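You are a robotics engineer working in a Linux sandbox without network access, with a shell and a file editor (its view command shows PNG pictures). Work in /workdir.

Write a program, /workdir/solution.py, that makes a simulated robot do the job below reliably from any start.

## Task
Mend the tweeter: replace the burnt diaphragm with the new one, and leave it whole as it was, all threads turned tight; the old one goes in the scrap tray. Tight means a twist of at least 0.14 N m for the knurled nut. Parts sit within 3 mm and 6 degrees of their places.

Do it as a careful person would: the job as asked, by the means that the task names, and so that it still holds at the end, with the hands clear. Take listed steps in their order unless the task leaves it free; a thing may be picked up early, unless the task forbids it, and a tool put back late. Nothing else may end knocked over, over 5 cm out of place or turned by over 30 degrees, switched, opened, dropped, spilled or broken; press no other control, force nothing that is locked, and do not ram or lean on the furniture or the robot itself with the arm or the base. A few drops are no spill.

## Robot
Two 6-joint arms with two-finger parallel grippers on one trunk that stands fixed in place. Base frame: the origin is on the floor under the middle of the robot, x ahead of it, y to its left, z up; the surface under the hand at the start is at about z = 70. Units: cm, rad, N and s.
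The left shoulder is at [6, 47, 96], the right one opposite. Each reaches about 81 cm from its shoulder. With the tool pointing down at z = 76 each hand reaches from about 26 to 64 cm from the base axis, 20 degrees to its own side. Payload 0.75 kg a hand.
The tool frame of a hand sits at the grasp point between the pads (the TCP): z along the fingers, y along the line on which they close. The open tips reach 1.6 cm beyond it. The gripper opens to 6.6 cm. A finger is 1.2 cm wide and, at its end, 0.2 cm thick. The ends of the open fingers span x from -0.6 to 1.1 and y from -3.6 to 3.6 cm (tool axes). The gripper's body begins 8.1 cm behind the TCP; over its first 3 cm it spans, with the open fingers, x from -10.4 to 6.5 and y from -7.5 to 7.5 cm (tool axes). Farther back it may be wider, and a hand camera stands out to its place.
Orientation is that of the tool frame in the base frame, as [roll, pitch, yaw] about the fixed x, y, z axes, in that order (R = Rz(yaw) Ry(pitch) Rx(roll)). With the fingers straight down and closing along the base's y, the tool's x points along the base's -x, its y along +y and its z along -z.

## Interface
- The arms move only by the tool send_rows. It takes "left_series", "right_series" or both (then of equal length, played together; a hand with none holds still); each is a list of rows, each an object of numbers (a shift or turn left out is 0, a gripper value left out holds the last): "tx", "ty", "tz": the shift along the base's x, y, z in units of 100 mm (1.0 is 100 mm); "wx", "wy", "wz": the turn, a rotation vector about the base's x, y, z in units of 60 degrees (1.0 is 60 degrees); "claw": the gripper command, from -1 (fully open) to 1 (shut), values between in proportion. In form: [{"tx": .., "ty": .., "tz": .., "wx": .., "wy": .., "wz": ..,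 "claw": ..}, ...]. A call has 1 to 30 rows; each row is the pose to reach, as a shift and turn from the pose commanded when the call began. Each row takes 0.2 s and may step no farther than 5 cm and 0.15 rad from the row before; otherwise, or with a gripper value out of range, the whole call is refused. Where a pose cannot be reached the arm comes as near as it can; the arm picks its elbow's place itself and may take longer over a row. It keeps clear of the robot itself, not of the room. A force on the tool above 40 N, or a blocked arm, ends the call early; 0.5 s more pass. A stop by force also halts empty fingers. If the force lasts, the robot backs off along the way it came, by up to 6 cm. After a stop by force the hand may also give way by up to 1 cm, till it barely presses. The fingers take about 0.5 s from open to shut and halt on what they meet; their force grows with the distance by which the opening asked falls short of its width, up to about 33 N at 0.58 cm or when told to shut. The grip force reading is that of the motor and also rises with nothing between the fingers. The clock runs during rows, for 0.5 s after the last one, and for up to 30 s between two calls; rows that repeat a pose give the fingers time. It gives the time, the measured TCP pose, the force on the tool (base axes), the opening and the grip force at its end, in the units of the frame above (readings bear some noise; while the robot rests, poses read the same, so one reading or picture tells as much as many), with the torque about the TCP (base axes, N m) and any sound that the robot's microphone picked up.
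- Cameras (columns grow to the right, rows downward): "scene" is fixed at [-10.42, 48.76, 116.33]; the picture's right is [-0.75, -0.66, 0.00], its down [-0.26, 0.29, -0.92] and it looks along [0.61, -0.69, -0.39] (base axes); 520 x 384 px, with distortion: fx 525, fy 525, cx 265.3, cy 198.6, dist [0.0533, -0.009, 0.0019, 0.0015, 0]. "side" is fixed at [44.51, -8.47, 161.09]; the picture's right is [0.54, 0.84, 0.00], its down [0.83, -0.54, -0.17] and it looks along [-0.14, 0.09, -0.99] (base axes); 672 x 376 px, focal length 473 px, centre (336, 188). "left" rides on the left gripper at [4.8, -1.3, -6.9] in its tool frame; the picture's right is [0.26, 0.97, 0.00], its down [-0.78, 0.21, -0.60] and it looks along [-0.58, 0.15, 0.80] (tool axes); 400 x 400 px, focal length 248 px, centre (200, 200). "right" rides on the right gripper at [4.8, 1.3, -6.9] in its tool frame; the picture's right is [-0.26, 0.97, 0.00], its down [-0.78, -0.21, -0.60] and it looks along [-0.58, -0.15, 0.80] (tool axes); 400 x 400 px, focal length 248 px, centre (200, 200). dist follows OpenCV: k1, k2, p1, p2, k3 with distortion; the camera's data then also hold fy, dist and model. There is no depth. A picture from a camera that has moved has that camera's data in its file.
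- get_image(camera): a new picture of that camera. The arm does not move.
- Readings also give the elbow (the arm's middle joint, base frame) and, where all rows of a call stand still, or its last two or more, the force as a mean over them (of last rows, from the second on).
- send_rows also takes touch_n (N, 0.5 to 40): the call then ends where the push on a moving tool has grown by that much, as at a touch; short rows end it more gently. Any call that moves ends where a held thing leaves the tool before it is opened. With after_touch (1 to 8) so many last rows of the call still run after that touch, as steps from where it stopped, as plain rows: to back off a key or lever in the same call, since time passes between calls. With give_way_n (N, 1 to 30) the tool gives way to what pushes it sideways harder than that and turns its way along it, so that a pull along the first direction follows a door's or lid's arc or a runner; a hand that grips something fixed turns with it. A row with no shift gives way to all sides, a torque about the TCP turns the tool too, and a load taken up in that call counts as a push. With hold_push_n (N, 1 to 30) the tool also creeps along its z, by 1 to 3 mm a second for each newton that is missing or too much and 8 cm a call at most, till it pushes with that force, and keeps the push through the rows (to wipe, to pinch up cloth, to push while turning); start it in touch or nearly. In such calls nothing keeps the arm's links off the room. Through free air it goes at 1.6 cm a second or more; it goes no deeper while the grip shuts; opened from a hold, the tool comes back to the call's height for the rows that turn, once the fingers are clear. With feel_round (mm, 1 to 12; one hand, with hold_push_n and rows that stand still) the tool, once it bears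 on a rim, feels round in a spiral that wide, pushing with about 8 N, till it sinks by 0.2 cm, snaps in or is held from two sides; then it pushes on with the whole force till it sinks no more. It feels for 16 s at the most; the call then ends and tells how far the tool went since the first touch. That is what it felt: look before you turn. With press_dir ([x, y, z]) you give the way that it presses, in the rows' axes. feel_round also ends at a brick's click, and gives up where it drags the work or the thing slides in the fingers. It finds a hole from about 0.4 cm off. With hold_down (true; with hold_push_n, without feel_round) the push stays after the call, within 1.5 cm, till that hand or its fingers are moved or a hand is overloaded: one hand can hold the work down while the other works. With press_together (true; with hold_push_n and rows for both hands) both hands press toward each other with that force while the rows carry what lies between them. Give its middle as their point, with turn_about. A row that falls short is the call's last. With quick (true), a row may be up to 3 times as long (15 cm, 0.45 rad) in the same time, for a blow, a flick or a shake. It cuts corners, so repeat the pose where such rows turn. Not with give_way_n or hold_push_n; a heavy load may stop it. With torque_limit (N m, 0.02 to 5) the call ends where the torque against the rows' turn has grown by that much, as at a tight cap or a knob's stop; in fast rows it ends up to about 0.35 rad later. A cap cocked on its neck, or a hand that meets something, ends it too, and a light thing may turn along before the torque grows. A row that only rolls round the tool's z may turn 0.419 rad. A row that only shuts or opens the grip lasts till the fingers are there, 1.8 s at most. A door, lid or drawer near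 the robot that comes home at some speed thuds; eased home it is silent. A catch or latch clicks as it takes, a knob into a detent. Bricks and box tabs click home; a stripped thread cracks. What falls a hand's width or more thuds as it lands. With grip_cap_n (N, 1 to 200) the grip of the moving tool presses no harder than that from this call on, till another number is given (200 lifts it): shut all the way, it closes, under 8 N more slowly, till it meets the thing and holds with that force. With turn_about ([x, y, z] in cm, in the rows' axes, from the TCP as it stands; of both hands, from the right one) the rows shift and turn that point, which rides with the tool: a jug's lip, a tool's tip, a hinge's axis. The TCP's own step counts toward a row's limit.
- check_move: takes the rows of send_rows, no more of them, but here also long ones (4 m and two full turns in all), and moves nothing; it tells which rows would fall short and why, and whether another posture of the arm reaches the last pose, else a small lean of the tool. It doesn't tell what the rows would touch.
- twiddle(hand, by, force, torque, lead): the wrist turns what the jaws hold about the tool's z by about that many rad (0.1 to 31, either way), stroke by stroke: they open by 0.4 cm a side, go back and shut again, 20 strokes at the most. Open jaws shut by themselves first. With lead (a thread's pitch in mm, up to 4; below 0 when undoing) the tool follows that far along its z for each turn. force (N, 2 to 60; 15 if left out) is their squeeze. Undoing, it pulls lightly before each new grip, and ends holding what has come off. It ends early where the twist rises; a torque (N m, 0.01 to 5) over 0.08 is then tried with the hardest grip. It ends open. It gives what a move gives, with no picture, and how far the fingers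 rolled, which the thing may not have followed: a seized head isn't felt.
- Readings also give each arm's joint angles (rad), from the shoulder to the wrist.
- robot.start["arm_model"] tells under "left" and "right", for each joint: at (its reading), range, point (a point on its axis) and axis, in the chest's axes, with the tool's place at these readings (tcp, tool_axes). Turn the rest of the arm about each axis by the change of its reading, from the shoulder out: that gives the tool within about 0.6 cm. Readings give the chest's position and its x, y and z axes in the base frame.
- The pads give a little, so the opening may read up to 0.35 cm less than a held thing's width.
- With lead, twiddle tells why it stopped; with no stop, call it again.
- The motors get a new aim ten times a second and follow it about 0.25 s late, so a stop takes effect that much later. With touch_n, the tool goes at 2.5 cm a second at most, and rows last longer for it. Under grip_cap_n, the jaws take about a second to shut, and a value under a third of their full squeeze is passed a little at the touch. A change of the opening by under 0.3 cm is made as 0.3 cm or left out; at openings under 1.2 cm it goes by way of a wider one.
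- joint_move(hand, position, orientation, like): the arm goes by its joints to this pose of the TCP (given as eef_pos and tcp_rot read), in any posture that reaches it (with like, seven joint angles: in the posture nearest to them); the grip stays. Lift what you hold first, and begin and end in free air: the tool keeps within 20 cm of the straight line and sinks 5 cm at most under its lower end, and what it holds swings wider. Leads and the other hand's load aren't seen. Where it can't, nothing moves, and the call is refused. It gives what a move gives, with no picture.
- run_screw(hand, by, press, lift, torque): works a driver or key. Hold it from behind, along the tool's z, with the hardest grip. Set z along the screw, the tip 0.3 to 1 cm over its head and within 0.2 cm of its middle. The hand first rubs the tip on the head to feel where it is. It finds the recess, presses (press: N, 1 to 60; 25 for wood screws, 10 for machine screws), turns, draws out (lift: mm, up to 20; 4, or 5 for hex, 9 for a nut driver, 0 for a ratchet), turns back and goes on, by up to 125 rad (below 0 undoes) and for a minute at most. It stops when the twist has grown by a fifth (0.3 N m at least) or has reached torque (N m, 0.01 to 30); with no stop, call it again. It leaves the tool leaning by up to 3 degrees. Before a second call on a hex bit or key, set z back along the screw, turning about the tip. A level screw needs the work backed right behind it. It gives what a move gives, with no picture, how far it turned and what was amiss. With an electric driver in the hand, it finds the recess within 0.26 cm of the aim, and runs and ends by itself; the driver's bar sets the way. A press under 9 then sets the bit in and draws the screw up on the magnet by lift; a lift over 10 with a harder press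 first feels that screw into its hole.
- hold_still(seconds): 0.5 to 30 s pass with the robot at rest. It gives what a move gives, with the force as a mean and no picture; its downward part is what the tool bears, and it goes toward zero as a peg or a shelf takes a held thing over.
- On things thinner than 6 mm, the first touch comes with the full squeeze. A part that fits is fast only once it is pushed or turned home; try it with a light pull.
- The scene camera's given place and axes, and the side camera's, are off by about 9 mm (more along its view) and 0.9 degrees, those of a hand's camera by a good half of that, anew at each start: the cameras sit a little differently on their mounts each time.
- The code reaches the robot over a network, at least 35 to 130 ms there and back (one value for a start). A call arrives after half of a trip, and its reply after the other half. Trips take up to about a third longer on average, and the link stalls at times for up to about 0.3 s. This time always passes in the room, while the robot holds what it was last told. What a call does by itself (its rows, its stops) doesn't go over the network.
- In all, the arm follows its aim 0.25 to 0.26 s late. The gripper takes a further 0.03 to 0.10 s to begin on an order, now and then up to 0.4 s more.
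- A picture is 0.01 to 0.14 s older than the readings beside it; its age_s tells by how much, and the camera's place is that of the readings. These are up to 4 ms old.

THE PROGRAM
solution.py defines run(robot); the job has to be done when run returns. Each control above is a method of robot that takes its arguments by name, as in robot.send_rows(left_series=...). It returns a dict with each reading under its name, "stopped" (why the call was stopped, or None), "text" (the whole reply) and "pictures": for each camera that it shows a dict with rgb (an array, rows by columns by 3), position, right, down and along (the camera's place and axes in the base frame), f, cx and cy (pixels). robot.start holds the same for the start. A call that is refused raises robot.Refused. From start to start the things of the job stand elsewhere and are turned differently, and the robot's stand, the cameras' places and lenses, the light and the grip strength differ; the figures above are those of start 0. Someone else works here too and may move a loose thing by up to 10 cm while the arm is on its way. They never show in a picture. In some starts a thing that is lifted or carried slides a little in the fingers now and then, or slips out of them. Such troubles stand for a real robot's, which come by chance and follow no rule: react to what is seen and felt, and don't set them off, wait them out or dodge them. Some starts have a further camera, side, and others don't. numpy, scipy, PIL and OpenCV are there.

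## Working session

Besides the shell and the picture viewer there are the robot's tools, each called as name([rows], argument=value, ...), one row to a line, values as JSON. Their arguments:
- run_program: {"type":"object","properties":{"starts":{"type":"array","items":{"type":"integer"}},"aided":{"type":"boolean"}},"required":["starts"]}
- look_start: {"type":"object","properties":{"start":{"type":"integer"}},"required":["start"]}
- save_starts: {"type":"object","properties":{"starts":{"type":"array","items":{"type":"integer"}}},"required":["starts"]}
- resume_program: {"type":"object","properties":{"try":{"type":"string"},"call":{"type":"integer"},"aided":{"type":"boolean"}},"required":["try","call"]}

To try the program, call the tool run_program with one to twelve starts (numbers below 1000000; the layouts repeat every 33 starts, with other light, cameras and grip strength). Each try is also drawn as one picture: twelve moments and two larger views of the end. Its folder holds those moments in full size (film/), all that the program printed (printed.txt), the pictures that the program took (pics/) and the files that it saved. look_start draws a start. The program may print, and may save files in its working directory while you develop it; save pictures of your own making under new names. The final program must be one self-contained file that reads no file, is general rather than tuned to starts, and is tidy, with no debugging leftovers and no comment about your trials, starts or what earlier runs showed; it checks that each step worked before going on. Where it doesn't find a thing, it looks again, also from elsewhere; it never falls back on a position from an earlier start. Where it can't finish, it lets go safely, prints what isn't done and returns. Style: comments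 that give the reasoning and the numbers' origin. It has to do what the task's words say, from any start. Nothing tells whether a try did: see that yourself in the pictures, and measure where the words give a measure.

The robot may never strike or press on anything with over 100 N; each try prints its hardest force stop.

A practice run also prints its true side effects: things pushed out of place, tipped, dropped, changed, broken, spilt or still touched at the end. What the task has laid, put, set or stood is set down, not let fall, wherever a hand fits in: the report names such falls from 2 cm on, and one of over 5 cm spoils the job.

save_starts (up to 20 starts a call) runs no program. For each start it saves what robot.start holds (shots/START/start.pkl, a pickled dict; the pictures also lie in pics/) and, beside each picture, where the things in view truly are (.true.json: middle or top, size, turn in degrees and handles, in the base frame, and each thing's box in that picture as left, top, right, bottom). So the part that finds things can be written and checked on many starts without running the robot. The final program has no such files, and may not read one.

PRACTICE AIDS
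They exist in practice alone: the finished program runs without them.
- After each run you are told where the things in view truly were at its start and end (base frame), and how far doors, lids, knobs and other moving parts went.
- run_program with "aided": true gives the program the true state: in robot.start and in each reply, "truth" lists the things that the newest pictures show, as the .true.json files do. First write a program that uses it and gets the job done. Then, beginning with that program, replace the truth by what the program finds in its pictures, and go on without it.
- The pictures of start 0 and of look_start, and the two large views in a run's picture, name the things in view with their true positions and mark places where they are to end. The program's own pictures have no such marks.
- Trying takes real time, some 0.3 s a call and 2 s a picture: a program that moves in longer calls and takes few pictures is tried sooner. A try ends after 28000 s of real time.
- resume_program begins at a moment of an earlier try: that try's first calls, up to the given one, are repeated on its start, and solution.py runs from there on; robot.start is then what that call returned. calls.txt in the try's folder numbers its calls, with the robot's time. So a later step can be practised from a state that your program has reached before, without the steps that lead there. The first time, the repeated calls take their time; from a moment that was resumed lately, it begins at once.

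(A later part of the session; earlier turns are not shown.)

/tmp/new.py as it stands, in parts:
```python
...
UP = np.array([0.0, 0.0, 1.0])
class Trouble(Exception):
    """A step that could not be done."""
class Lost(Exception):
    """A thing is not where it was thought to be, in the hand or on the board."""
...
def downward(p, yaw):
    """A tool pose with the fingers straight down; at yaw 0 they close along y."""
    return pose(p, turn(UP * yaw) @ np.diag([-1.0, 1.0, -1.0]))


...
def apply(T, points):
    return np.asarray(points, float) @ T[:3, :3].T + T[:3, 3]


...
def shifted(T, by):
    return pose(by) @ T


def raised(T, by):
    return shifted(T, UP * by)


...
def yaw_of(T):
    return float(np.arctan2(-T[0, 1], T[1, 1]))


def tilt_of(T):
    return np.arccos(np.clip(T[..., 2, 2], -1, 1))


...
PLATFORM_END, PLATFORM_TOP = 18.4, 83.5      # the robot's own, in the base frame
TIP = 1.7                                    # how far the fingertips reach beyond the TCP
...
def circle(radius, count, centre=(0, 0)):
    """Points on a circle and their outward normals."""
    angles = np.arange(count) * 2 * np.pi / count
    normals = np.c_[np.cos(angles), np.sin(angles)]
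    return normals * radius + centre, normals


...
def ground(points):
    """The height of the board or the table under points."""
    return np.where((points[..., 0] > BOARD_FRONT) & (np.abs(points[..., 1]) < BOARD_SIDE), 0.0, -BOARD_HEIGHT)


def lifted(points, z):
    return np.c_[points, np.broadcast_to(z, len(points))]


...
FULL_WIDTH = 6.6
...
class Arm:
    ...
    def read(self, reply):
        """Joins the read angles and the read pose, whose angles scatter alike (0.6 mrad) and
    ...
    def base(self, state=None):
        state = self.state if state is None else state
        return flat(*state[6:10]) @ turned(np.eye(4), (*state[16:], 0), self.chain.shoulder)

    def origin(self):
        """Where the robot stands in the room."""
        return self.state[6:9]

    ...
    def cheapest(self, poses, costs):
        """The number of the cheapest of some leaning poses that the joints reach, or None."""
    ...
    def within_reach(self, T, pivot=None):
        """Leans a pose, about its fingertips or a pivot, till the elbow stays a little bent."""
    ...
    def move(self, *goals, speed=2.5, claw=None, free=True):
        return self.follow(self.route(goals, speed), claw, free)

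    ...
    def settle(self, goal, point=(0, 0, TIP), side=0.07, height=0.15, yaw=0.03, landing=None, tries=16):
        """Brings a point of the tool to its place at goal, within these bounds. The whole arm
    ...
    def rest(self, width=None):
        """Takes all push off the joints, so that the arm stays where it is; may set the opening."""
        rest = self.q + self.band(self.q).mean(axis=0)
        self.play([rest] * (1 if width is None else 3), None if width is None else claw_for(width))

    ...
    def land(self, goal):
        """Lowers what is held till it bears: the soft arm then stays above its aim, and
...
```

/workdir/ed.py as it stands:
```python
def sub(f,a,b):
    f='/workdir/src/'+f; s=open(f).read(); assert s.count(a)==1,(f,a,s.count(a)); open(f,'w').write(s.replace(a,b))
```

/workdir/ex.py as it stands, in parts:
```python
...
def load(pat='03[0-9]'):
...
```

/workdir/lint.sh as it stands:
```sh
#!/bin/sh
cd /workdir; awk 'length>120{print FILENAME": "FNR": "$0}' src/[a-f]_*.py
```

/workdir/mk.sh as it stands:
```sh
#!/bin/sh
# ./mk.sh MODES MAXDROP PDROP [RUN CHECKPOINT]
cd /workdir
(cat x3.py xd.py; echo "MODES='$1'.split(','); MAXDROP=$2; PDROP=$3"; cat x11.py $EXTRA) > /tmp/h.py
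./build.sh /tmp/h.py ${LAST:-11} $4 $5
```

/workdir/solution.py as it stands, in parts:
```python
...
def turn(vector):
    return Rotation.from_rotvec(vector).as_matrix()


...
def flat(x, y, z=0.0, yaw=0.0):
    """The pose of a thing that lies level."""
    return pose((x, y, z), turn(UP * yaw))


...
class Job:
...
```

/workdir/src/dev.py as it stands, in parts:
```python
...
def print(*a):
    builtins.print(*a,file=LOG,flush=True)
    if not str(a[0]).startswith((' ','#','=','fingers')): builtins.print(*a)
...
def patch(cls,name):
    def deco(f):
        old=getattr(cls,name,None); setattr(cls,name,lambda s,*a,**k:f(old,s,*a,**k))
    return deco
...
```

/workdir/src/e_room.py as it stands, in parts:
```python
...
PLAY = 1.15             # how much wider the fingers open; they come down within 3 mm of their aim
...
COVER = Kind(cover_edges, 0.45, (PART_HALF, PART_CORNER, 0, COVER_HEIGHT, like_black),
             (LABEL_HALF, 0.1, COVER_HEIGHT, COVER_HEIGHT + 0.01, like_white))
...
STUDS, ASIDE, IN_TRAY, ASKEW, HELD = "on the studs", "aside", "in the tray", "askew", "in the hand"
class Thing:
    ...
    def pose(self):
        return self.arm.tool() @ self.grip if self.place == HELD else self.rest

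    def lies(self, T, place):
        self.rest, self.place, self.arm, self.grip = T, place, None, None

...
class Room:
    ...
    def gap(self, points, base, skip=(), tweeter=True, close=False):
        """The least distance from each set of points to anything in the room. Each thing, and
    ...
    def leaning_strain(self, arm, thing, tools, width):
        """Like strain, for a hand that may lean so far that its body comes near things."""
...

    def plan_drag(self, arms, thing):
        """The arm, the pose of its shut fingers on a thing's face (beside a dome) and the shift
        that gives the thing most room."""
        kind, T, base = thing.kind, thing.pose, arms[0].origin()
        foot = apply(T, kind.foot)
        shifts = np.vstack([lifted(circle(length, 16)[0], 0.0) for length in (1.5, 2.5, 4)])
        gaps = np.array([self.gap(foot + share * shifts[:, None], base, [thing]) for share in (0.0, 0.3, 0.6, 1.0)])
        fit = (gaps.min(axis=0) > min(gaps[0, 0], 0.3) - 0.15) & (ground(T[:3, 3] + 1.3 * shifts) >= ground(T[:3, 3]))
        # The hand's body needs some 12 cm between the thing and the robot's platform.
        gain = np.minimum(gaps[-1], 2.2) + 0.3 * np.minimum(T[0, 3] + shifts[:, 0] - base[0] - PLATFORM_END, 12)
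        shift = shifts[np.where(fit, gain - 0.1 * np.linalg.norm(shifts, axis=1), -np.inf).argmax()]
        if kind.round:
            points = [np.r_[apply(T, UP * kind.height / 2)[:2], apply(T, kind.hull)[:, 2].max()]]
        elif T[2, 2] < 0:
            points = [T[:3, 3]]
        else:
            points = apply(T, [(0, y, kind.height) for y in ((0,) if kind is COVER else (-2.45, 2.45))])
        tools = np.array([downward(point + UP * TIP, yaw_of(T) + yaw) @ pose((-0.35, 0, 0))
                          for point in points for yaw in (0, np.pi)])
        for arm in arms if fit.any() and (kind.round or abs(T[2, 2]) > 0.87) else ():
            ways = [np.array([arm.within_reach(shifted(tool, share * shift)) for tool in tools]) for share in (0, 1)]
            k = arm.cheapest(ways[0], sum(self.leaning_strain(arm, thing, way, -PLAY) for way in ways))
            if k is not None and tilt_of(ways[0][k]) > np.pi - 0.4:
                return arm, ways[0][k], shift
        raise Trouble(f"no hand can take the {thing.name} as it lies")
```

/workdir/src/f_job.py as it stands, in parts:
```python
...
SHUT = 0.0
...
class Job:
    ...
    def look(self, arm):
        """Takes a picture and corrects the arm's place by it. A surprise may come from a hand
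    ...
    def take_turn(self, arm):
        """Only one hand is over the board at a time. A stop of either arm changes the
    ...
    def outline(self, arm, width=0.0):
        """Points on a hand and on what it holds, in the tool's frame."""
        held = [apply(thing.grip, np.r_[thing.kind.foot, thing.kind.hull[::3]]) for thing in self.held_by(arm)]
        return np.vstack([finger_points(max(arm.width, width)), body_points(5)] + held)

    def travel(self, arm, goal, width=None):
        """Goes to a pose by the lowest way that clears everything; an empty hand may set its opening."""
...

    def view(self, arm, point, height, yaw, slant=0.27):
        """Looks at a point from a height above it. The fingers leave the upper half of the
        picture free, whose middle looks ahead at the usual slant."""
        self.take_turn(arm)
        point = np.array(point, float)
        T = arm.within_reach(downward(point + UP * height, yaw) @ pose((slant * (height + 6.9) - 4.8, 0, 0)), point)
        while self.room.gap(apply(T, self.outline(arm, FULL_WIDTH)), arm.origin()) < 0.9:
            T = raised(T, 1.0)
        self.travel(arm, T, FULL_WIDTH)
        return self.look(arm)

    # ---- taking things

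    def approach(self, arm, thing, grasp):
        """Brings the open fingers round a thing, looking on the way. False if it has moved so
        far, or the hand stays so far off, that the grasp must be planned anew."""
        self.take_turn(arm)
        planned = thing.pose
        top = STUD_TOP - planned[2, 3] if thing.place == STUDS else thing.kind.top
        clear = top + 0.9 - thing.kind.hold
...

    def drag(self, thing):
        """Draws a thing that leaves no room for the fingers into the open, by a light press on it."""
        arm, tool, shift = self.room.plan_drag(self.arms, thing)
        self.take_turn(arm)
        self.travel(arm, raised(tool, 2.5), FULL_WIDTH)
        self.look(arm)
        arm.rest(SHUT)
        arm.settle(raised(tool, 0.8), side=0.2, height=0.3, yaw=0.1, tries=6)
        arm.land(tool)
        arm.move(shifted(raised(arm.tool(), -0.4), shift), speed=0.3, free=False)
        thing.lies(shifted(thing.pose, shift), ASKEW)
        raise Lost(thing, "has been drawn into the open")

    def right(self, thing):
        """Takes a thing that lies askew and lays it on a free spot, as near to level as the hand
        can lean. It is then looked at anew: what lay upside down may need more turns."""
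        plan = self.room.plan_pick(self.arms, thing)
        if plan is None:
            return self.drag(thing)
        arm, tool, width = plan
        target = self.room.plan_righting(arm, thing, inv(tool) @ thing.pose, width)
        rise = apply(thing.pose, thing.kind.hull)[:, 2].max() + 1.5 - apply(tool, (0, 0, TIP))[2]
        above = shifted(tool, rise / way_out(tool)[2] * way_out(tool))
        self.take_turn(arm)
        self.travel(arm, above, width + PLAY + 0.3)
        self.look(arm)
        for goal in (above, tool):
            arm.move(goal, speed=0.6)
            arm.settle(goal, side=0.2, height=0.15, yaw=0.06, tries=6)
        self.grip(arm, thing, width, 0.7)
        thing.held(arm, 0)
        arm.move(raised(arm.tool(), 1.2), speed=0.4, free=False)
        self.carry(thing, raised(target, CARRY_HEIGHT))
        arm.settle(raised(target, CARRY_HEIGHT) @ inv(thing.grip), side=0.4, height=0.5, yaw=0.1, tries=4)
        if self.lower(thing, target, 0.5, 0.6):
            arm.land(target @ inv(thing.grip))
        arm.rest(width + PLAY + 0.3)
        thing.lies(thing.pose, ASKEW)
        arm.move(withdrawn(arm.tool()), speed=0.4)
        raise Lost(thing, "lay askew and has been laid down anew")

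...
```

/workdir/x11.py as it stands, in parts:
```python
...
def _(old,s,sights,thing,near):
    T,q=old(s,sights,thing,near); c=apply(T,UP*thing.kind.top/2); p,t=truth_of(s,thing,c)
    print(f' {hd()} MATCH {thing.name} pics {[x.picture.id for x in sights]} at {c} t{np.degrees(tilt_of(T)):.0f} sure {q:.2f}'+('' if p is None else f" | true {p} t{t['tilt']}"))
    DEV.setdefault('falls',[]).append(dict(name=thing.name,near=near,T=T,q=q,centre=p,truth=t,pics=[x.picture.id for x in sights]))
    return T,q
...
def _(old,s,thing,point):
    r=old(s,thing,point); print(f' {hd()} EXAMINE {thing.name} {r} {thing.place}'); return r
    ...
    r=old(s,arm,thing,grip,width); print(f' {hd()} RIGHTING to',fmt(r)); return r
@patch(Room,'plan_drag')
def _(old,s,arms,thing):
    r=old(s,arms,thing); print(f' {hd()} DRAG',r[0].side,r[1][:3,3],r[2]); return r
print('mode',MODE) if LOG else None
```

View /workdir/runs/040_start4001/film.png

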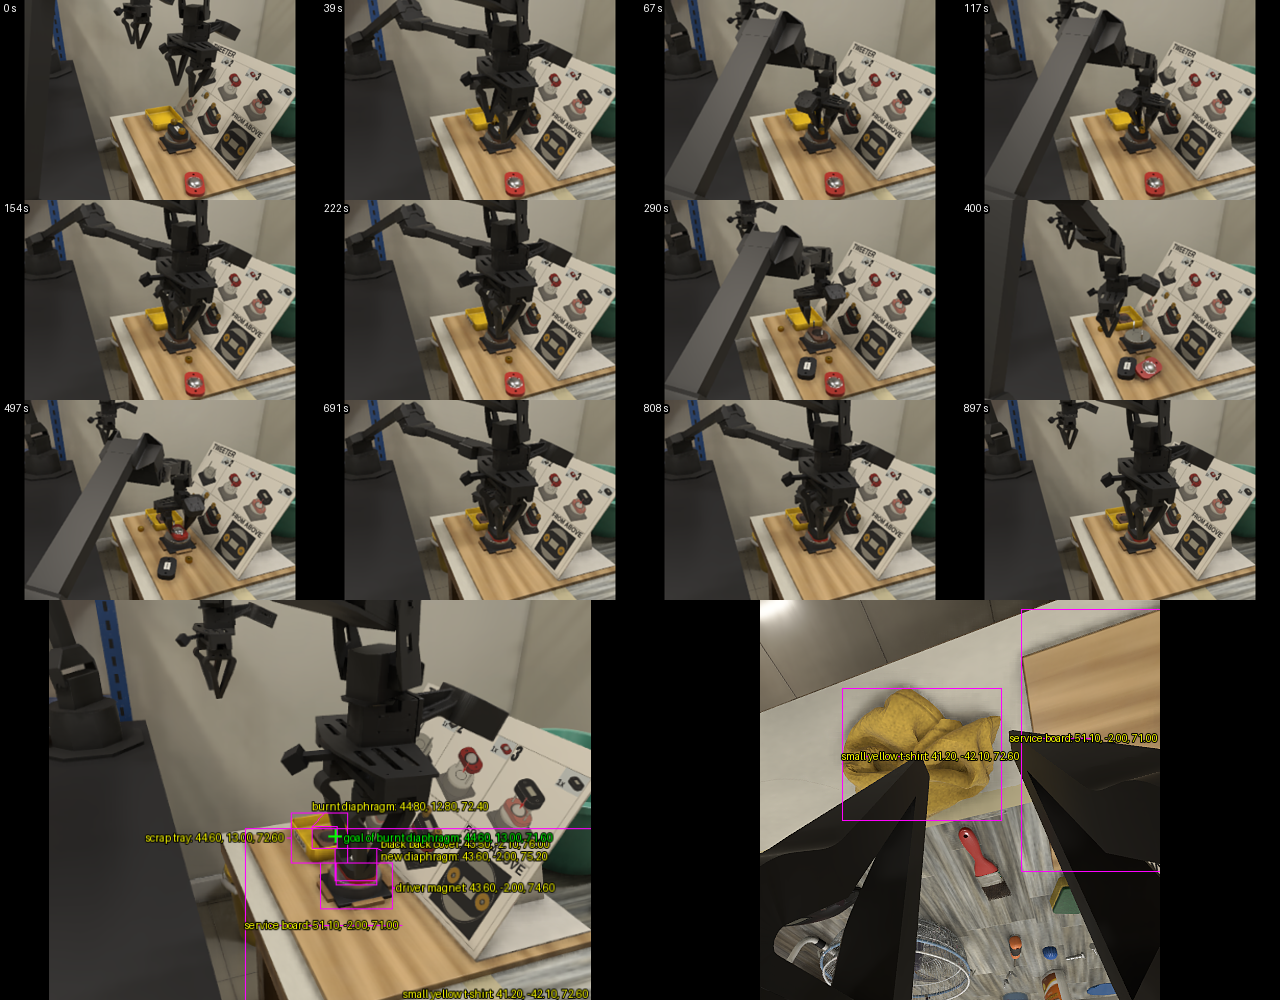

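```bash
cd /workdir && export OMP_NUM_THREADS=1 OPENBLAS_NUM_THREADS=1 && sed -n 1,75p src/b_shapes.py && grep -n "def finger_corners" -A42 src/b_shapes.py && cat xd.py | head -60 && grep -n "def downward" -A6 src/a_head.py
```

```text
# ---------------------------------------------------------------- the shapes of things
# Sizes are in cm and were measured by fitting these outlines to close pictures from many
# sides. The room's frame here is the tweeter's: the origin lies on the board under the
# magnet's axis, x points away from the robot, and the studs stand on the y axis.

PLATE_HALF, PLATE_FOOT, PLATE_TOP = 4.5, 0.2, 0.59
MAGNET_RADIUS, STEEL_RADIUS, STEEL_TOP = 4.1, 3.95, 3.2
STUD_Y, STUD_TOP, STUD_RADIUS = 3.0, 6.9, 0.2
PART_HALF, PART_CORNER = (2.4, 4.0), 1.8     # the outline of cover and diaphragms
FLANGE, COVER_HEIGHT = 0.9, 1.53
LABEL_HALF = (0.8, 1.5)
HOLE_RADIUS = 0.3
NUT_RADIUS, NUT_FACE, NUT_HEIGHT = 1.1, 1.08, 1.4
COLLAR_RADIUS, COLLAR_HEIGHT = 0.75, 0.45    # under the nut's knurl
TRAY_HALF, TRAY_CORNER, TRAY_HEIGHT = (5.25, 6.25), 1.0, 2.8
TRAY_FLOOR, TRAY_WALL = 0.4, 0.25
CLEAT_HALF, CLEAT_TOP = 5.55, 0.9
BOARD_FRONT, BOARD_SIDE, BOARD_HEIGHT = -12.5, 22.5, 1.2
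LEAFLET_FOOT, LEAFLET_LEAN = 7.85, 0.53      # it stands behind the tweeter and leans back
PLATFORM_END, PLATFORM_TOP = 18.4, 83.5      # the robot's own, in the base frame
TIP = 1.7                                    # how far the fingertips reach beyond the TCP

# Which way the colour changes from inside an edge to outside it, as weights of R, G, B.
BRIGHTER, DARKER, ANY = (1, 1, 1), (-1, -1, -1), (0, 0, 0)
LESS_YELLOW, LESS_BLUE = (-1, -1, 1), (0, 0, -1)


def circle(radius, count, centre=(0, 0)):
    """Points on a circle and their outward normals."""
    angles = np.arange(count) * 2 * np.pi / count
    normals = np.c_[np.cos(angles), np.sin(angles)]
    return normals * radius + centre, normals


def rounded(half, corner, step):
    """Points on a rounded rectangle and their outward normals."""
    inner = np.array(half) - corner
    points, normals = [], []
    for axis in (0, 1):
        count = max(1, round(2 * inner[1 - axis] / step))
        for along in ((np.arange(count) + 0.5) / count * 2 - 1) * inner[1 - axis]:
            for sign in (1, -1):
                normal = np.eye(2)[axis] * sign
                points.append(normal * half[axis] + np.eye(2)[1 - axis] * along)
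                normals.append(normal)
    count = 4 * round(corner * np.pi / 2 / step)
    for angle in (np.arange(count) + 0.5) * 2 * np.pi / max(count, 1):
        normal = np.array([np.cos(angle), np.sin(angle)])
        points.append(np.sign(normal) * inner + corner * normal)
        normals.append(normal)
    return np.array(points), np.array(normals)


def outside(points, half, corner):
    """How far points lie outside a rounded rectangle; below zero within it."""
    beyond = np.abs(points[..., :2]) - half + corner
    return np.linalg.norm(np.maximum(beyond, 0), axis=-1) + np.minimum(beyond.max(axis=-1), 0) - corner


def ground(points):
    """The height of the board or the table under points."""
    return np.where((points[..., 0] > BOARD_FRONT) & (np.abs(points[..., 1]) < BOARD_SIDE), 0.0, -BOARD_HEIGHT)


def lifted(points, z):
    return np.c_[points, np.broadcast_to(z, len(points))]


def prism(points, bottom, top):
    return np.r_[lifted(points, bottom), lifted(points, top)]


def skin(pieces, step):
    """A table of the patches that make the surface of some upright pieces, each given as
    (half, corner, bottom, top, colour): place, outward area and the number of the piece."""
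164:def finger_corners(width, sign):
165-    """In the tool's frame: the tip's outer front, inner front and inner back corners, then a
166-    point up the outer front edge and one up the inner back edge."""
167-    corners = np.array([[0.835, 0.225, 1.718], [0.835, -0.006, 1.718], [-0.137, -0.006, 1.718],
168-                        [1.603, 1.791, -2.0], [-1.824, 0.459, -3.0]])
169-    corners[:, 1] = sign * (corners[:, 1] + width / 2)
170-    return corners
171-
172-
173-def finger_edges(width):
174-    """The three straight edges that outline each finger near its tip."""
175-    rows = []
176-    for sign in (1, -1):
177-        corners = finger_corners(width, sign)
178-        middle = corners[[0, 2, 3, 4]].mean(axis=0)
179-        for a, b, count, first, last in ((0, 3, 14, 0.06, 0.9), (1, 2, 6, 0.15, 0.85),
180-                                         (2, 4, 16, 0.05, 0.95)):
181-            along = corners[b] - corners[a]
182-            for share in np.linspace(first, last, count):
183-                point = corners[a] + share * along
184-                rows.append(np.r_[point, along, point - middle, BRIGHTER])
185-    return np.array(rows)
186-
187-
188-def finger_solids(width):
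189-    """Convex pieces that hold the fingers as far up as a hand's camera sees them."""
190-    solids = []
191-    for sign in (1, -1):
192-        corners = finger_corners(width, sign)
193-        upper = np.array([[1.7, 0.4, -2.0], [2.0, 0.6, -4.0], [2.0, 2.7, -4.0],
194-                          [-2.4, 0.6, -4.6], [-2.4, 2.9, -4.6]])
195-        shoulder = np.array([[x, y, z] for x, z in ((2.0, -3.0), (3.0, -4.2), (2.8, -6.0), (0.0, -6.0))
196-                             for y in (0.5, 3.2)])
197-        for extra in (upper, shoulder):
198-            extra[:, 1] = sign * (extra[:, 1] + width / 2)
199-        solids += [np.r_[corners, upper], shoulder]
200-    return solids
201-
202-
203-def finger_points(width):
204-    """Points on the outside of the fingers, in the tool's frame."""
205-    return np.array([(x, side * (width / 2 + 0.3 + 0.45 * up), TIP - up)
206-                     for up in (0, 0.8, 1.6, 3.0, 4.7) for side in (1, -1)


# ---- drop harness: opens the grip in mid carry
RNG=np.random.default_rng()
DROP=dict(on=False,n={},log=[])
@patch(Job,'travel')
def _(old,s,arm,goal,width=None):
    held=s.held_by(arm)
    DROP['on']=bool(held) and np.linalg.norm((goal-arm.tool())[:2,3])>4 and want_drop(held[0]) and held[0]
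    try: return old(s,arm,goal,width)
    finally: DROP['on']=False
@patch(Arm,'follow')
def _(old,s,path,claw=None,free=True):
    th=DROP['on']
    if not th or len(path)<6: return old(s,path,claw,free)
    DROP['on']=False; DROP['n'][th.name]=DROP['n'].get(th.name,0)+1
    P=np.array([(s.base()@s.chain.forward(q+s.state[:6]))[:3,3] for q in path]); d=np.linalg.norm(P[:,:2]-P[0,:2],axis=1)
    ks=[k for k in range(len(path)) if 0.2<d[k]<d[-1]-0.2] or [len(path)//2]
    k=min(int(RNG.choice(ks))+int(RNG.integers(0,3)),len(path)-2); w=claw_for(th.kind.width+0.6)
    send=s.robot.send_rows
    def hijack(**kw):
        rows=kw[s.side+'_series']; k2=min(k,len(rows)-1)
        for r in rows[k2:]: r['claw']=w
        return send(**kw)
    class R2:
        def __getattr__(r,n): return hijack if n=='send_rows' else getattr(rb,n)
    rb=s.robot; s.robot=R2()
    try: old(s,path[:min(k+2,29)],claw,False)
    finally: s.robot=rb
    s.rest(SHUT)
    print(f' {hd()} DROP {th.name} at',th.pose[:3,3])
    return False
57:def downward(p, yaw):
58-    """A tool pose with the fingers straight down; at yaw 0 they close along y."""
59-    return pose(p, turn(UP * yaw) @ np.diag([-1.0, 1.0, -1.0]))
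60-
61-
62-def inv(T):
63-    return pose(-T[:3, :3].T @ T[:3, 3], T[:3, :3].T)
```

```bash
cd /workdir && python3 - <<'P'
from ed import sub
s=open('src/e_room.py').read()
i=s.index('    def plan_drag(self, arms, thing):')
s=s[:i]+'''    def free_shifts(self, thing, base):
        """The shifts along the ground that a thing is free to make, those first that give it most room."""
        T = thing.pose
        foot = apply(T, thing.kind.foot)
        shifts = np.vstack([lifted(circle(length, 16)[0], 0.0) for length in (1.5, 2.5, 4)])
        gaps = np.array([self.gap(foot + share * shifts[:, None], base, [thing]) for share in (0.0, 0.3, 0.6, 1.0)])
        fit = (gaps.min(axis=0) > min(gaps[0, 0], 0.3) - 0.15) & (ground(T[:3, 3] + 1.3 * shifts) >= ground(T[:3, 3]))
        # The hand's body needs some 12 cm between the thing and the robot's platform.
        gain = np.minimum(gaps[-1], 2.2) + 0.3 * np.minimum(T[0, 3] + shifts[:, 0] - base[0] - PLATFORM_END, 12)
        return shifts[fit][np.argsort((0.1 * np.linalg.norm(shifts, axis=1) - gain)[fit])]

    def plan_stroke(self, arms, thing, points, yaw, stroke):
        """An arm whose shut, upright fingers can make a stroke from one of these points, their
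        first pose and the stroke. None if there is no such arm."""
        tools = [downward(point + UP * TIP, heading) @ pose((-0.35, 0, 0))
                 for point in points for heading in (yaw, yaw + np.pi)]
        for arm in arms:
            ways = [np.array([arm.within_reach(shifted(tool, share * stroke)) for tool in tools])
                    for share in (0, 0.5, 1)]
            k = arm.cheapest(ways[0], sum(self.leaning_strain(arm, thing, way, -PLAY) for way in ways))
            if k is not None and tilt_of(ways[0][k]) > np.pi - 0.4:
                return arm, ways[0][k], stroke
        return None

    def plan_drag(self, arms, thing):
        """A stroke on a thing's face, beside a dome. Fingers slide off a face that is tilted
        by over 30 degrees."""
        kind, T = thing.kind, thing.pose
        shifts = self.free_shifts(thing, arms[0].origin())
        if not len(shifts) or (abs(T[2, 2]) < 0.87 and not kind.round):
            return None
        if kind.round:
            points = [np.r_[apply(T, UP * kind.height / 2)[:2], apply(T, kind.hull)[:, 2].max()]]
        elif T[2, 2] < 0:
            points = [T[:3, 3]]
        else:
            points = apply(T, [(0, y, kind.height) for y in ((0,) if kind is COVER else (-2.45, 2.45))])
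        return self.plan_stroke(arms, thing, points, yaw_of(T), shifts[0])

    def plan_push(self, arms, thing):
        """A stroke from 1 cm behind a thing through its middle, the flat of the fingers ahead."""
        hull, middle = apply(thing.pose, thing.kind.hull), apply(thing.pose, UP * thing.kind.height / 2)
        tips = np.r_[middle[:2], max(middle[2] - 0.5, ground(middle) + 0.3)]
        for shift in self.free_shifts(thing, arms[0].origin()):
            way = shift / np.linalg.norm(shift)
            met = (hull - tips)[np.abs((hull - tips) @ np.cross(UP, way)) < 1.5]
            # The fingers are 0.3 cm thick at their ends and thicken by 0.45 cm for each cm up.
            lead = (0.3 + 0.45 * np.maximum(met[:, 2], 0) - met @ way).max() + 1.0
            plan = self.plan_stroke(arms, thing, [tips - lead * way], np.arctan2(-way[0], way[1]), shift + way)
            if plan is not None:
                return plan
        return None

'''
open('src/e_room.py','w').write(s)
s=open('src/f_job.py').read()
i=s.index('    def drag(self, thing):'); j=s.index('    def right(self, thing):')
s=s[:i]+'''    def slide(self, thing):
        """Slides a thing that the fingers can't get round into the open: by a light press on it,
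        or else by a push from the side, which also brings down one that leans on the tweeter."""
        drag = self.room.plan_drag(self.arms, thing)
        plan = drag or self.room.plan_push(self.arms, thing)
        if plan is None:
            raise Trouble(f"no hand can take the {thing.name} as it lies")
        arm, tool, stroke = plan
        self.hover(arm, raised(tool, 2.5))
        arm.rest(SHUT)
        arm.settle(raised(arm.tool(), 0) if False else raised(tool, 0.8), side=0.2, height=0.3, yaw=0.1, tries=6)
        if drag:
            arm.land(tool)
            arm.move(shifted(raised(arm.tool(), -0.4), stroke), speed=0.3, free=False)
        else:
            # A hand that falls behind has met something fixed, and mustn't force it.
            for share in np.linspace(0, 1, 6):
                goal = shifted(tool, share * stroke)
                arm.move(goal, speed=0.3, free=False)
                if np.linalg.norm((arm.tool() - goal)[:3, 3]) > 0.8:
                    break
        thing.lies(shifted(thing.pose, stroke), ASKEW)
        raise Lost(thing, "has been slid into the open")

'''.replace('raised(arm.tool(), 0) if False else ','')+s[j:]
s=s.replace('return self.drag(thing)','return self.slide(thing)')
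old=s[s.index('    def view(self, arm, point, height, yaw, slant=0.27):'):s.index('    # ---- taking things')]
new='''    def hover(self, arm, T):
        """Takes a picture from a pose, or from as far above it as the open hand needs."""
        self.take_turn(arm)
        while self.room.gap(apply(T, self.outline(arm, FULL_WIDTH)), arm.origin()) < 0.9:
            T = raised(T, 1.0)
        self.travel(arm, T, FULL_WIDTH)
        return self.look(arm)

    def view(self, arm, point, height, yaw, slant=0.27):
        """Looks at a point from a height above it. The fingers leave the upper half of the
        picture free, whose middle looks ahead at the usual slant."""
        point = np.array(point, float)
        T = downward(point + UP * height, yaw) @ pose((slant * (height + 6.9) - 4.8, 0, 0))
        return self.hover(arm, arm.within_reach(T, point))

'''
s=s.replace(old,new)
open('src/f_job.py','w').write(s)
s=open('x11.py').read()
s=s.replace("@patch(Room,'plan_drag')\ndef _(old,s,arms,thing):\n    r=old(s,arms,thing); print(f' {hd()} DRAG',r[0].side,r[1][:3,3],r[2]); return r",
"@patch(Room,'plan_drag')\ndef _(old,s,arms,thing):\n    r=old(s,arms,thing); print(f'{hd()} drag'[1:],r and (r[0].side,r[1][:3,3],r[2])); return r\n@patch(Room,'plan_push')\ndef _(old,s,arms,thing):\n    r=old(s,arms,thing); print(f'{hd()} push'[1:],r and (r[0].side,r[1][:3,3],r[2])); return r")
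open('x11.py','w').write(s)
P
./lint.sh; tail -c 300 old/src_038/e_room.py | cat -A | tail -4; LAST=4 ./mk.sh none 0 0 039_start36 p28
```

```text
                return arm, ways[0][k], shift$
        raise Trouble(f"no hand can take the {thing.name} as it lies")$
$
$
resume at call 125
```

resume_program(try="039_start36", call=125, aided=true)

```text
start 36: the program ran to its end; ended at 492 s after 112 calls; force stops 0; side effects: none; picture: runs/041_start36/film.png
truly, at the start (base frame, cm): new diaphragm middle [41.7, -1.8, 72.0], turned -152.0 degrees; black back cover middle [43.5, 8.0, 76.0], turned -90.0 degrees; knurled nut middle [43.5, 11.0, 77.5], turned -90.0 degrees; knurled nut middle [43.5, 5.0, 77.5], turned -90.0 degrees; burnt diaphragm middle [43.5, 8.0, 75.2], turned -90.0 degrees; scrap top [44.5, 23.0, 71.6], turned -90.0 degrees; scrap tray middle [44.5, 23.0, 72.6], turned -90.0 degrees; tweeter leaflet middle [61.0, 8.0, 84.5], turned -90.0 degrees; driver magnet middle [43.5, 8.0, 74.6], turned -90.0 degrees; service board middle [51.0, 8.0, 71.0], turned -90.0 degrees
truly, at the end (base frame, cm): new diaphragm middle [41.7, -1.8, 72.0], turned -152.0 degrees; black back cover middle [34.4, 1.3, 71.9], turned -90.0 degrees; knurled nut middle [34.1, 27.3, 71.9], turned -129.0 degrees; knurled nut middle [33.9, 19.6, 71.9], turned -110.0 degrees; burnt diaphragm middle [43.6, 7.9, 75.2], turned -90.0 degrees; scrap top [44.5, 23.0, 71.6], turned -90.0 degrees; small yellow t-shirt middle [41.2, -32.1, 72.6], its own corners (two of the hem, then the upper outer ends) [[43.0, -32.9, 70.1], [39.6, -27.0, 70.1], [37.4, -23.4, 70.5], [47.8, -39.4, 70.1]], the middle of its top edge [41.1, -20.6, 70.1], 24%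 lying open; scrap tray middle [44.5, 23.0, 72.6], turned -90.0 degrees; driver magnet middle [43.6, 7.9, 74.6], turned -90.0 degrees; service board middle [51.0, 8.0, 71.0], turned -90.0 degrees; tweeter leaflet middle [61.0, 8.0, 84.5], turned -90.0 degrees
mode none
found cover askew [-5.4  3.2  2.2] t45 err 0.1 t43
149 t=314.0 drag None
149 t=314.0 push ('left', array([-1.04,  7.08,  3.39]), array([-3.54, -3.54,  0.  ]))
Looking again: the cover has been slid into the open.
found cover askew [-8.   0.8  1.4] t18 err 0.2 t9
Looking again: the cover lay askew and has been laid down anew.
found cover askew [-9.1  7.3  1.5] t12 err 0.2 t11
Looking again: the cover lay askew and has been laid down anew.
found cover aside [-9.2 -6.6  0.8] t0 err 0.1 t0
The tweeter is mended, its nuts are tight and the burnt diaphragm is in the scrap tray.
end 491.9
```

```bash
cd /workdir; grep -n "nut (aside)" runs/039_start36/log.txt | cut -c1-200 | tail -4; grep -v "magnet\|MATCH" runs/041_start36/log.txt | cut -c1-200 | head -60
```

```text
67:   #69 t=150.4 pic 17 right nut (aside) 0.94/51 [-8.5  14.64 -0.04] y-0.2 t0.2 d[ 0.02  0.   -0.04]  true [-8.5 14.6  0. ] y-27 t0
105:   #108 t=242.5 pic 22 left nut (aside) 0.96/52 [-9.28 19.51 -0.07] y0.0 t0.1 d[ 0.02 -0.01 -0.07]  true [-9.5 19.4  0. ] y-39 t0
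mode none
=== checkpoint 3 at call 125 t=274.5
   #127 t=277.4 pic 0 cover (aside) 0.27/82 NOT SEEN at [0.  0.  4.1] y-0.0 t0.0  true [-5.5   3.2   1.45] y-16 t43
   #127 t=277.4 pic 0 cover (aside) 0.27/82 NOT SEEN at [0.   0.   4.55] y-0.0 t0.0  true [-5.5   3.2   1.45] y-16 t43
 #149 t=314.0 EXAMINE cover True askew
found cover askew [-5.4  3.2  2.2] t45 err 0.1 t43
 #149 t=314.0 PICK cover None
149 t=314.0 drag None
149 t=314.0 push ('left', array([-1.04,  7.08,  3.39]), array([-3.54, -3.54,  0.  ]))
   #152 t=321.4 shut tool [-0.75  6.88  7.97] w0.0 g25.8 F[2.1, -2.1, -0.5] M[0.02, 0.0, -0.02] lag[  0 -27  -4  -1  -1   0]
   #153 t=323.3 settle True calls 1 miss mm [-0.  -0.5  0.5] deg [0.1 0.2 0. ]
   #154 t=324.7 push to [-1.04  7.08  3.39] tool [-0.9   7.01  3.52] w0.0 g26.1 F[-5.1, 5.6, 2.4] M[0.05, 0.13, -0.04] lag[  1  -1 -17  -1  -1   1]
   #155 t=326.4 push to [-1.75  6.37  3.39] tool [-1.58  6.29  3.53] w0.0 g25.6 F[1.8, -1.1, -0.7] M[-0.05, -0.04, 0.02] lag[  3 -24  -4  -1   4   6]
   #156 t=328.1 push to [-2.45  5.67  3.39] tool [-2.41  5.79  3.35] w0.0 g25.1 F[6.0, -3.3, -0.4] M[0.09, 0.15, 0.01] lag[  4 -24  -2   1   4   5]
   #157 t=329.7 push to [-3.16  4.96  3.39] tool [-2.98  4.79  3.69] w0.0 g25.7 F[-4.0, 4.3, -0.3] M[-0.15, -0.07, 0.01] lag[  1 -24  -8   3  -5   1]
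   #158 t=331.4 push to [-3.87  4.25  3.39] tool [-3.88  4.25  3.42] w0.0 g25.9 F[0.8, -1.4, 2.7] M[0.08, 0.09, -0.04] lag[ 0 -2  2  7 -5 -2]
   #159 t=333.0 push to [-4.58  3.54  3.39] tool [-4.43  3.35  3.55] w0.0 g26.4 F[-2.6, 4.5, -0.5] M[-0.12, -0.1, -0.02] lag[  2 -24 -15   2   4   3]
Looking again: the cover has been slid into the open.
 #176 t=365.3 EXAMINE cover True askew
found cover askew [-8.   0.8  1.4] t18 err 0.2 t9
 #176 t=365.3 PICK cover left at [-8.89 -0.58  2.69] tool tilt 19 lean 3 w4.8
 #176 t=365.3 RIGHTING to [-9.3  7.5  0. ] y0.0 t0.0
   #181 t=380.6 shut tool [-8.82 -0.6   2.82] w4.81 g33.0 F[-0.4, -0.8, -0.8] M[-0.14, -0.03, -0.04] lag[  0 -25  -4   1  -2  -5]
   #182 t=382.3 push to [-8.82 -0.6   4.02] tool [-8.89 -0.64  4.02] w4.81 g33.1 F[4.3, -7.3, -4.9] M[-0.15, -0.07, -0.06] lag[  0 -45  -1  -3   9   0]
   #184 t=386.4 push to [-9.29  5.87  4.8 ] tool [-9.25  5.9   4.66] w4.81 g32.9 F[-4.2, 5.8, 3.0] M[0.11, 0.12, 0.01] lag[  0  -3 -14   2  -3  -3]
   #185 t=387.7 push to [-9.29  5.87  3.66] tool [-9.15  5.84  3.68] w4.81 g33.2 F[-3.9, 5.5, 3.8] M[0.26, 0.06, -0.04] lag[ 0 -2 -9  6 -8 -4]
   #186 t=388.9 push to [-9.29  5.87  2.74] tool [-9.04  5.56  3.03] w4.78 g32.1 F[-1.5, 1.2, 7.6] M[0.04, -0.04, 0.0] lag[ 0  5 -3  2  1  5]
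   #187 t=390.6 push to [-9.29  5.87  1.99] tool [-9.06  5.52  2.81] w4.76 g31.3 F[-5.4, 4.4, 16.2] M[0.29, 0.09, -0.01] lag[ -1  18  -5   0 -10  -4]
Looking again: the cover lay askew and has been laid down anew.
 #206 t=424.6 EXAMINE cover True askew
found cover askew [-9.1  7.3  1.5] t12 err 0.2 t11
 #206 t=424.6 PICK cover left at [-9.02  6.83  2.63] tool tilt 6 lean 7 w4.8
 #206 t=424.6 RIGHTING to [-9.3 -6.5  0. ] y0.0 t0.0
   #211 t=439.1 shut tool [-9.05  6.85  2.74] w4.76 g33.0 F[-0.1, 1.3, -1.1] M[-0.09, -0.02, -0.03] lag[ -1 -20  -6   2   0  -7]
   #212 t=440.7 push to [-9.05  6.85  3.94] tool [-9.07  6.83  3.84] w4.7 g30.8 F[2.6, -2.1, -5.2] M[-0.11, -0.13, -0.03] lag[  0 -43  -4  -2   2   0]
   #214 t=445.9 push to [-9.3  -6.67  4.67] tool [-9.25 -6.6   4.63] w4.7 g29.8 F[-0.4, 1.7, 1.6] M[0.12, 0.11, 0.0] lag[ 2 -7  1  2 -9 -1]
   #215 t=447.1 push to [-9.3  -6.67  3.63] tool [-9.3  -6.61  3.67] w4.7 g30.8 F[-2.9, 3.5, 2.5] M[0.15, 0.05, -0.04] lag[ 1 -4 -6  2 -8 -7]
   #216 t=448.4 push to [-9.3  -6.67  2.55] tool [-9.27 -6.71  3.16] w4.7 g30.9 F[-6.6, 9.6, 10.4] M[0.28, 0.38, -0.11] lag[  1   8 -14  -1 -12   4]
   #217 t=450.3 push to [-9.3  -6.67  1.8 ] tool [-9.18 -6.8   3.07] w4.7 g30.3 F[-8.5, 15.4, 19.6] M[0.32, 0.77, -0.27] lag[  2  20 -13  -1 -22  14]
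Looking again: the cover lay askew and has been laid down anew.
   #236 t=486.1 pic 38 cover (aside) 1.00/81 [-9.19 -6.61  0.07] y-0.5 t0.1 d[-0.02  0.05  0.07]  true [-9.2  -6.6  -0.05] y-0 t0
 #236 t=486.1 EXAMINE cover True aside
found cover aside [-9.2 -6.6  0.8] t0 err 0.1 t0
The tweeter is mended, its nuts are tight and the burnt diaphragm is in the scrap tray.
end 491.9
```

View /workdir/runs/041_start36/film.png

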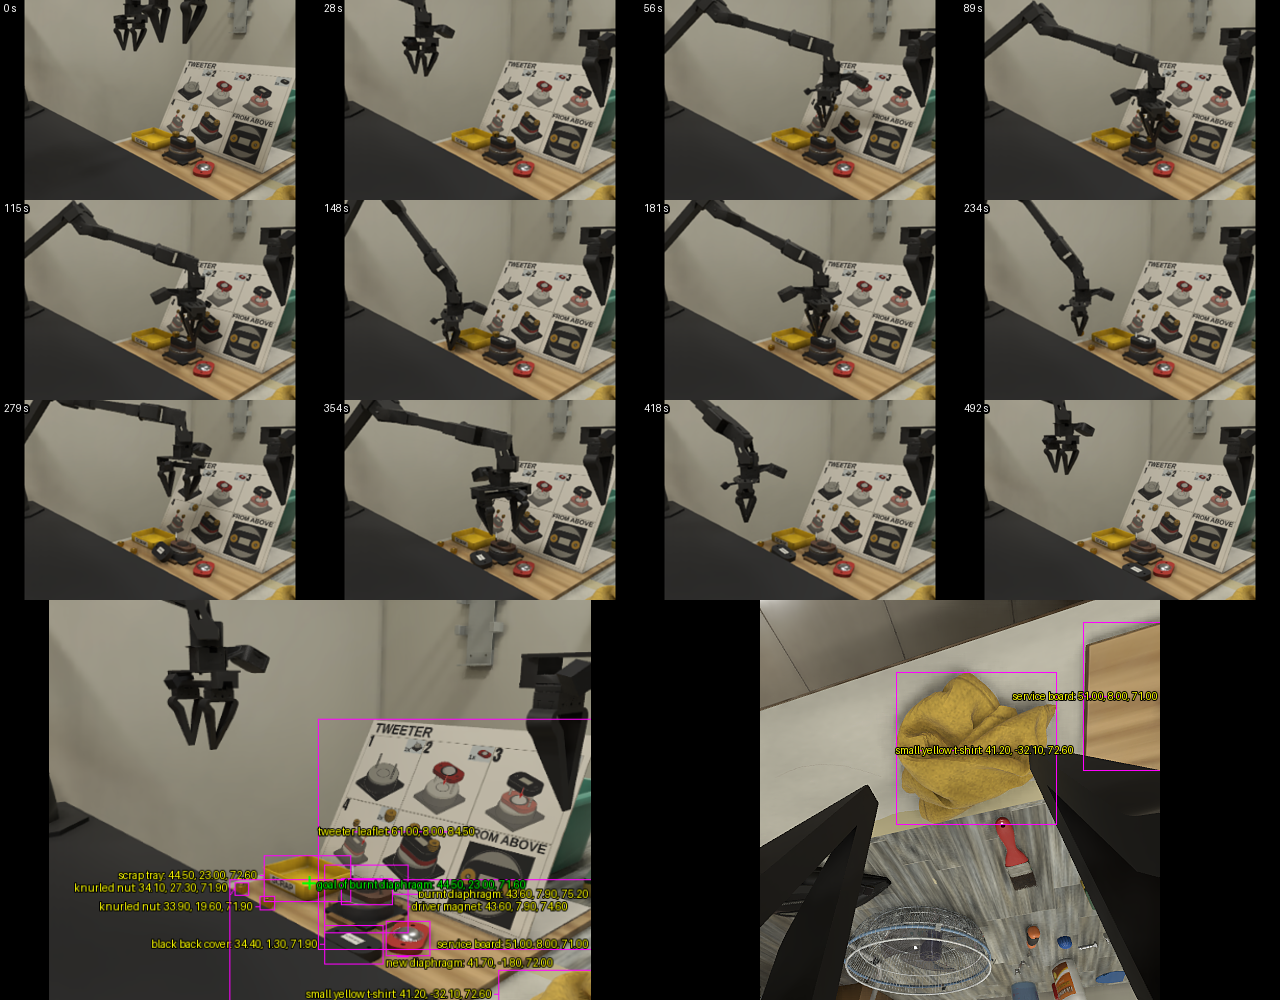

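```bash
cd /workdir && export OMP_NUM_THREADS=1 OPENBLAS_NUM_THREADS=1 && ./build.sh final && ./lint.sh && cat > /tmp/fz.py <<'P'
import pickle,time,collections
exec(open('/workdir/solution.py').read())
rng=np.random.default_rng(1); C=collections.Counter(); worst=0
for run in ('039_start36','039_start40','039_start48','039_start57'):
    c=pickle.load(open(f'/workdir/runs/{run}/dev.pkl','rb'))['checkpoints'][3]
    class Rb: start=c['start']
    job=Job(Rb)
    for a,d in zip(job.arms,c['arms']): a.__dict__.update(d)
    for t,d in zip(job.room.things,c['things']): t.__dict__.update(d)
    for thing in (job.room.cover,job.room.new,job.room.nuts[0]):
        keep=thing.rest,thing.place
        for _ in range(8):
            h=rng.uniform(0,2*np.pi); tilt=rng.uniform(0.55,1.2); r=4.1+thing.kind.half[0]*np.cos(tilt)*0.6+0.3
            T=flat(r*np.cos(h),r*np.sin(h),0,h)@pose(R=turn((0,tilt,0)))
            T=raised(T,0.9-apply(T,thing.kind.hull)[:,2].min()); thing.lies(T,ASKEW)
            t=time.time(); d=job.room.plan_drag(job.arms,thing); p=job.room.plan_push(job.arms,thing); worst=max(worst,time.time()-t)
            C[thing.name,'drag' if d else 'push' if p else 'none']+=1
        thing.lies(*keep)
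print(dict(C),'slowest',round(worst,1))
P
timeout 200 python3 /tmp/fz.py; python3 -m pyflakes solution.py 2>&1 | head; grep -n -i "start [0-9]\|trial\|debug\|truth\|open(" solution.py; sed -n 1,32p solution.py; diff old/final_038.py solution.py | grep -c '^[<>]'
```

```text
{('cover', 'push'): 28, ('new diaphragm', 'none'): 4, ('new diaphragm', 'push'): 28, ('right nut', 'drag'): 20, ('right nut', 'none'): 11, ('right nut', 'push'): 1, ('cover', 'none'): 4} slowest 3.1
python3.13: No module named pyflakes
"""Mends the tweeter: both knurled nuts and the cover come off, the burnt diaphragm goes into
the scrap tray, the new one goes on the studs, and cover and nuts go back and are turned tight.

The arms read their own pose wrong by some millimetres and degrees, while the holes leave 1 mm
of play. So everything is measured with the hand cameras, by fitting outlines to edges, and
relative to the tweeter's magnet, which also serves to calibrate each arm as it works.

Each step is "bring this thing to that place". Every grip and every placing is checked by the
fingers' opening and by a picture. A thing that has been moved or has slipped is searched for,
laid level if it lies askew, and the step is planned anew from there.

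Lengths are in cm, angles in rad, and poses are 4 x 4 matrices.
"""

import cv2
import numpy as np
from scipy.spatial.transform import Rotation

UP = np.array([0.0, 0.0, 1.0])


class Trouble(Exception):
    """A step that could not be done."""


class Lost(Exception):
    """A thing is not where it was thought to be, in the hand or on the board."""

    def __init__(self, thing, how):
        super().__init__(f"the {thing.name} {how}")
        self.thing = thing

101
```

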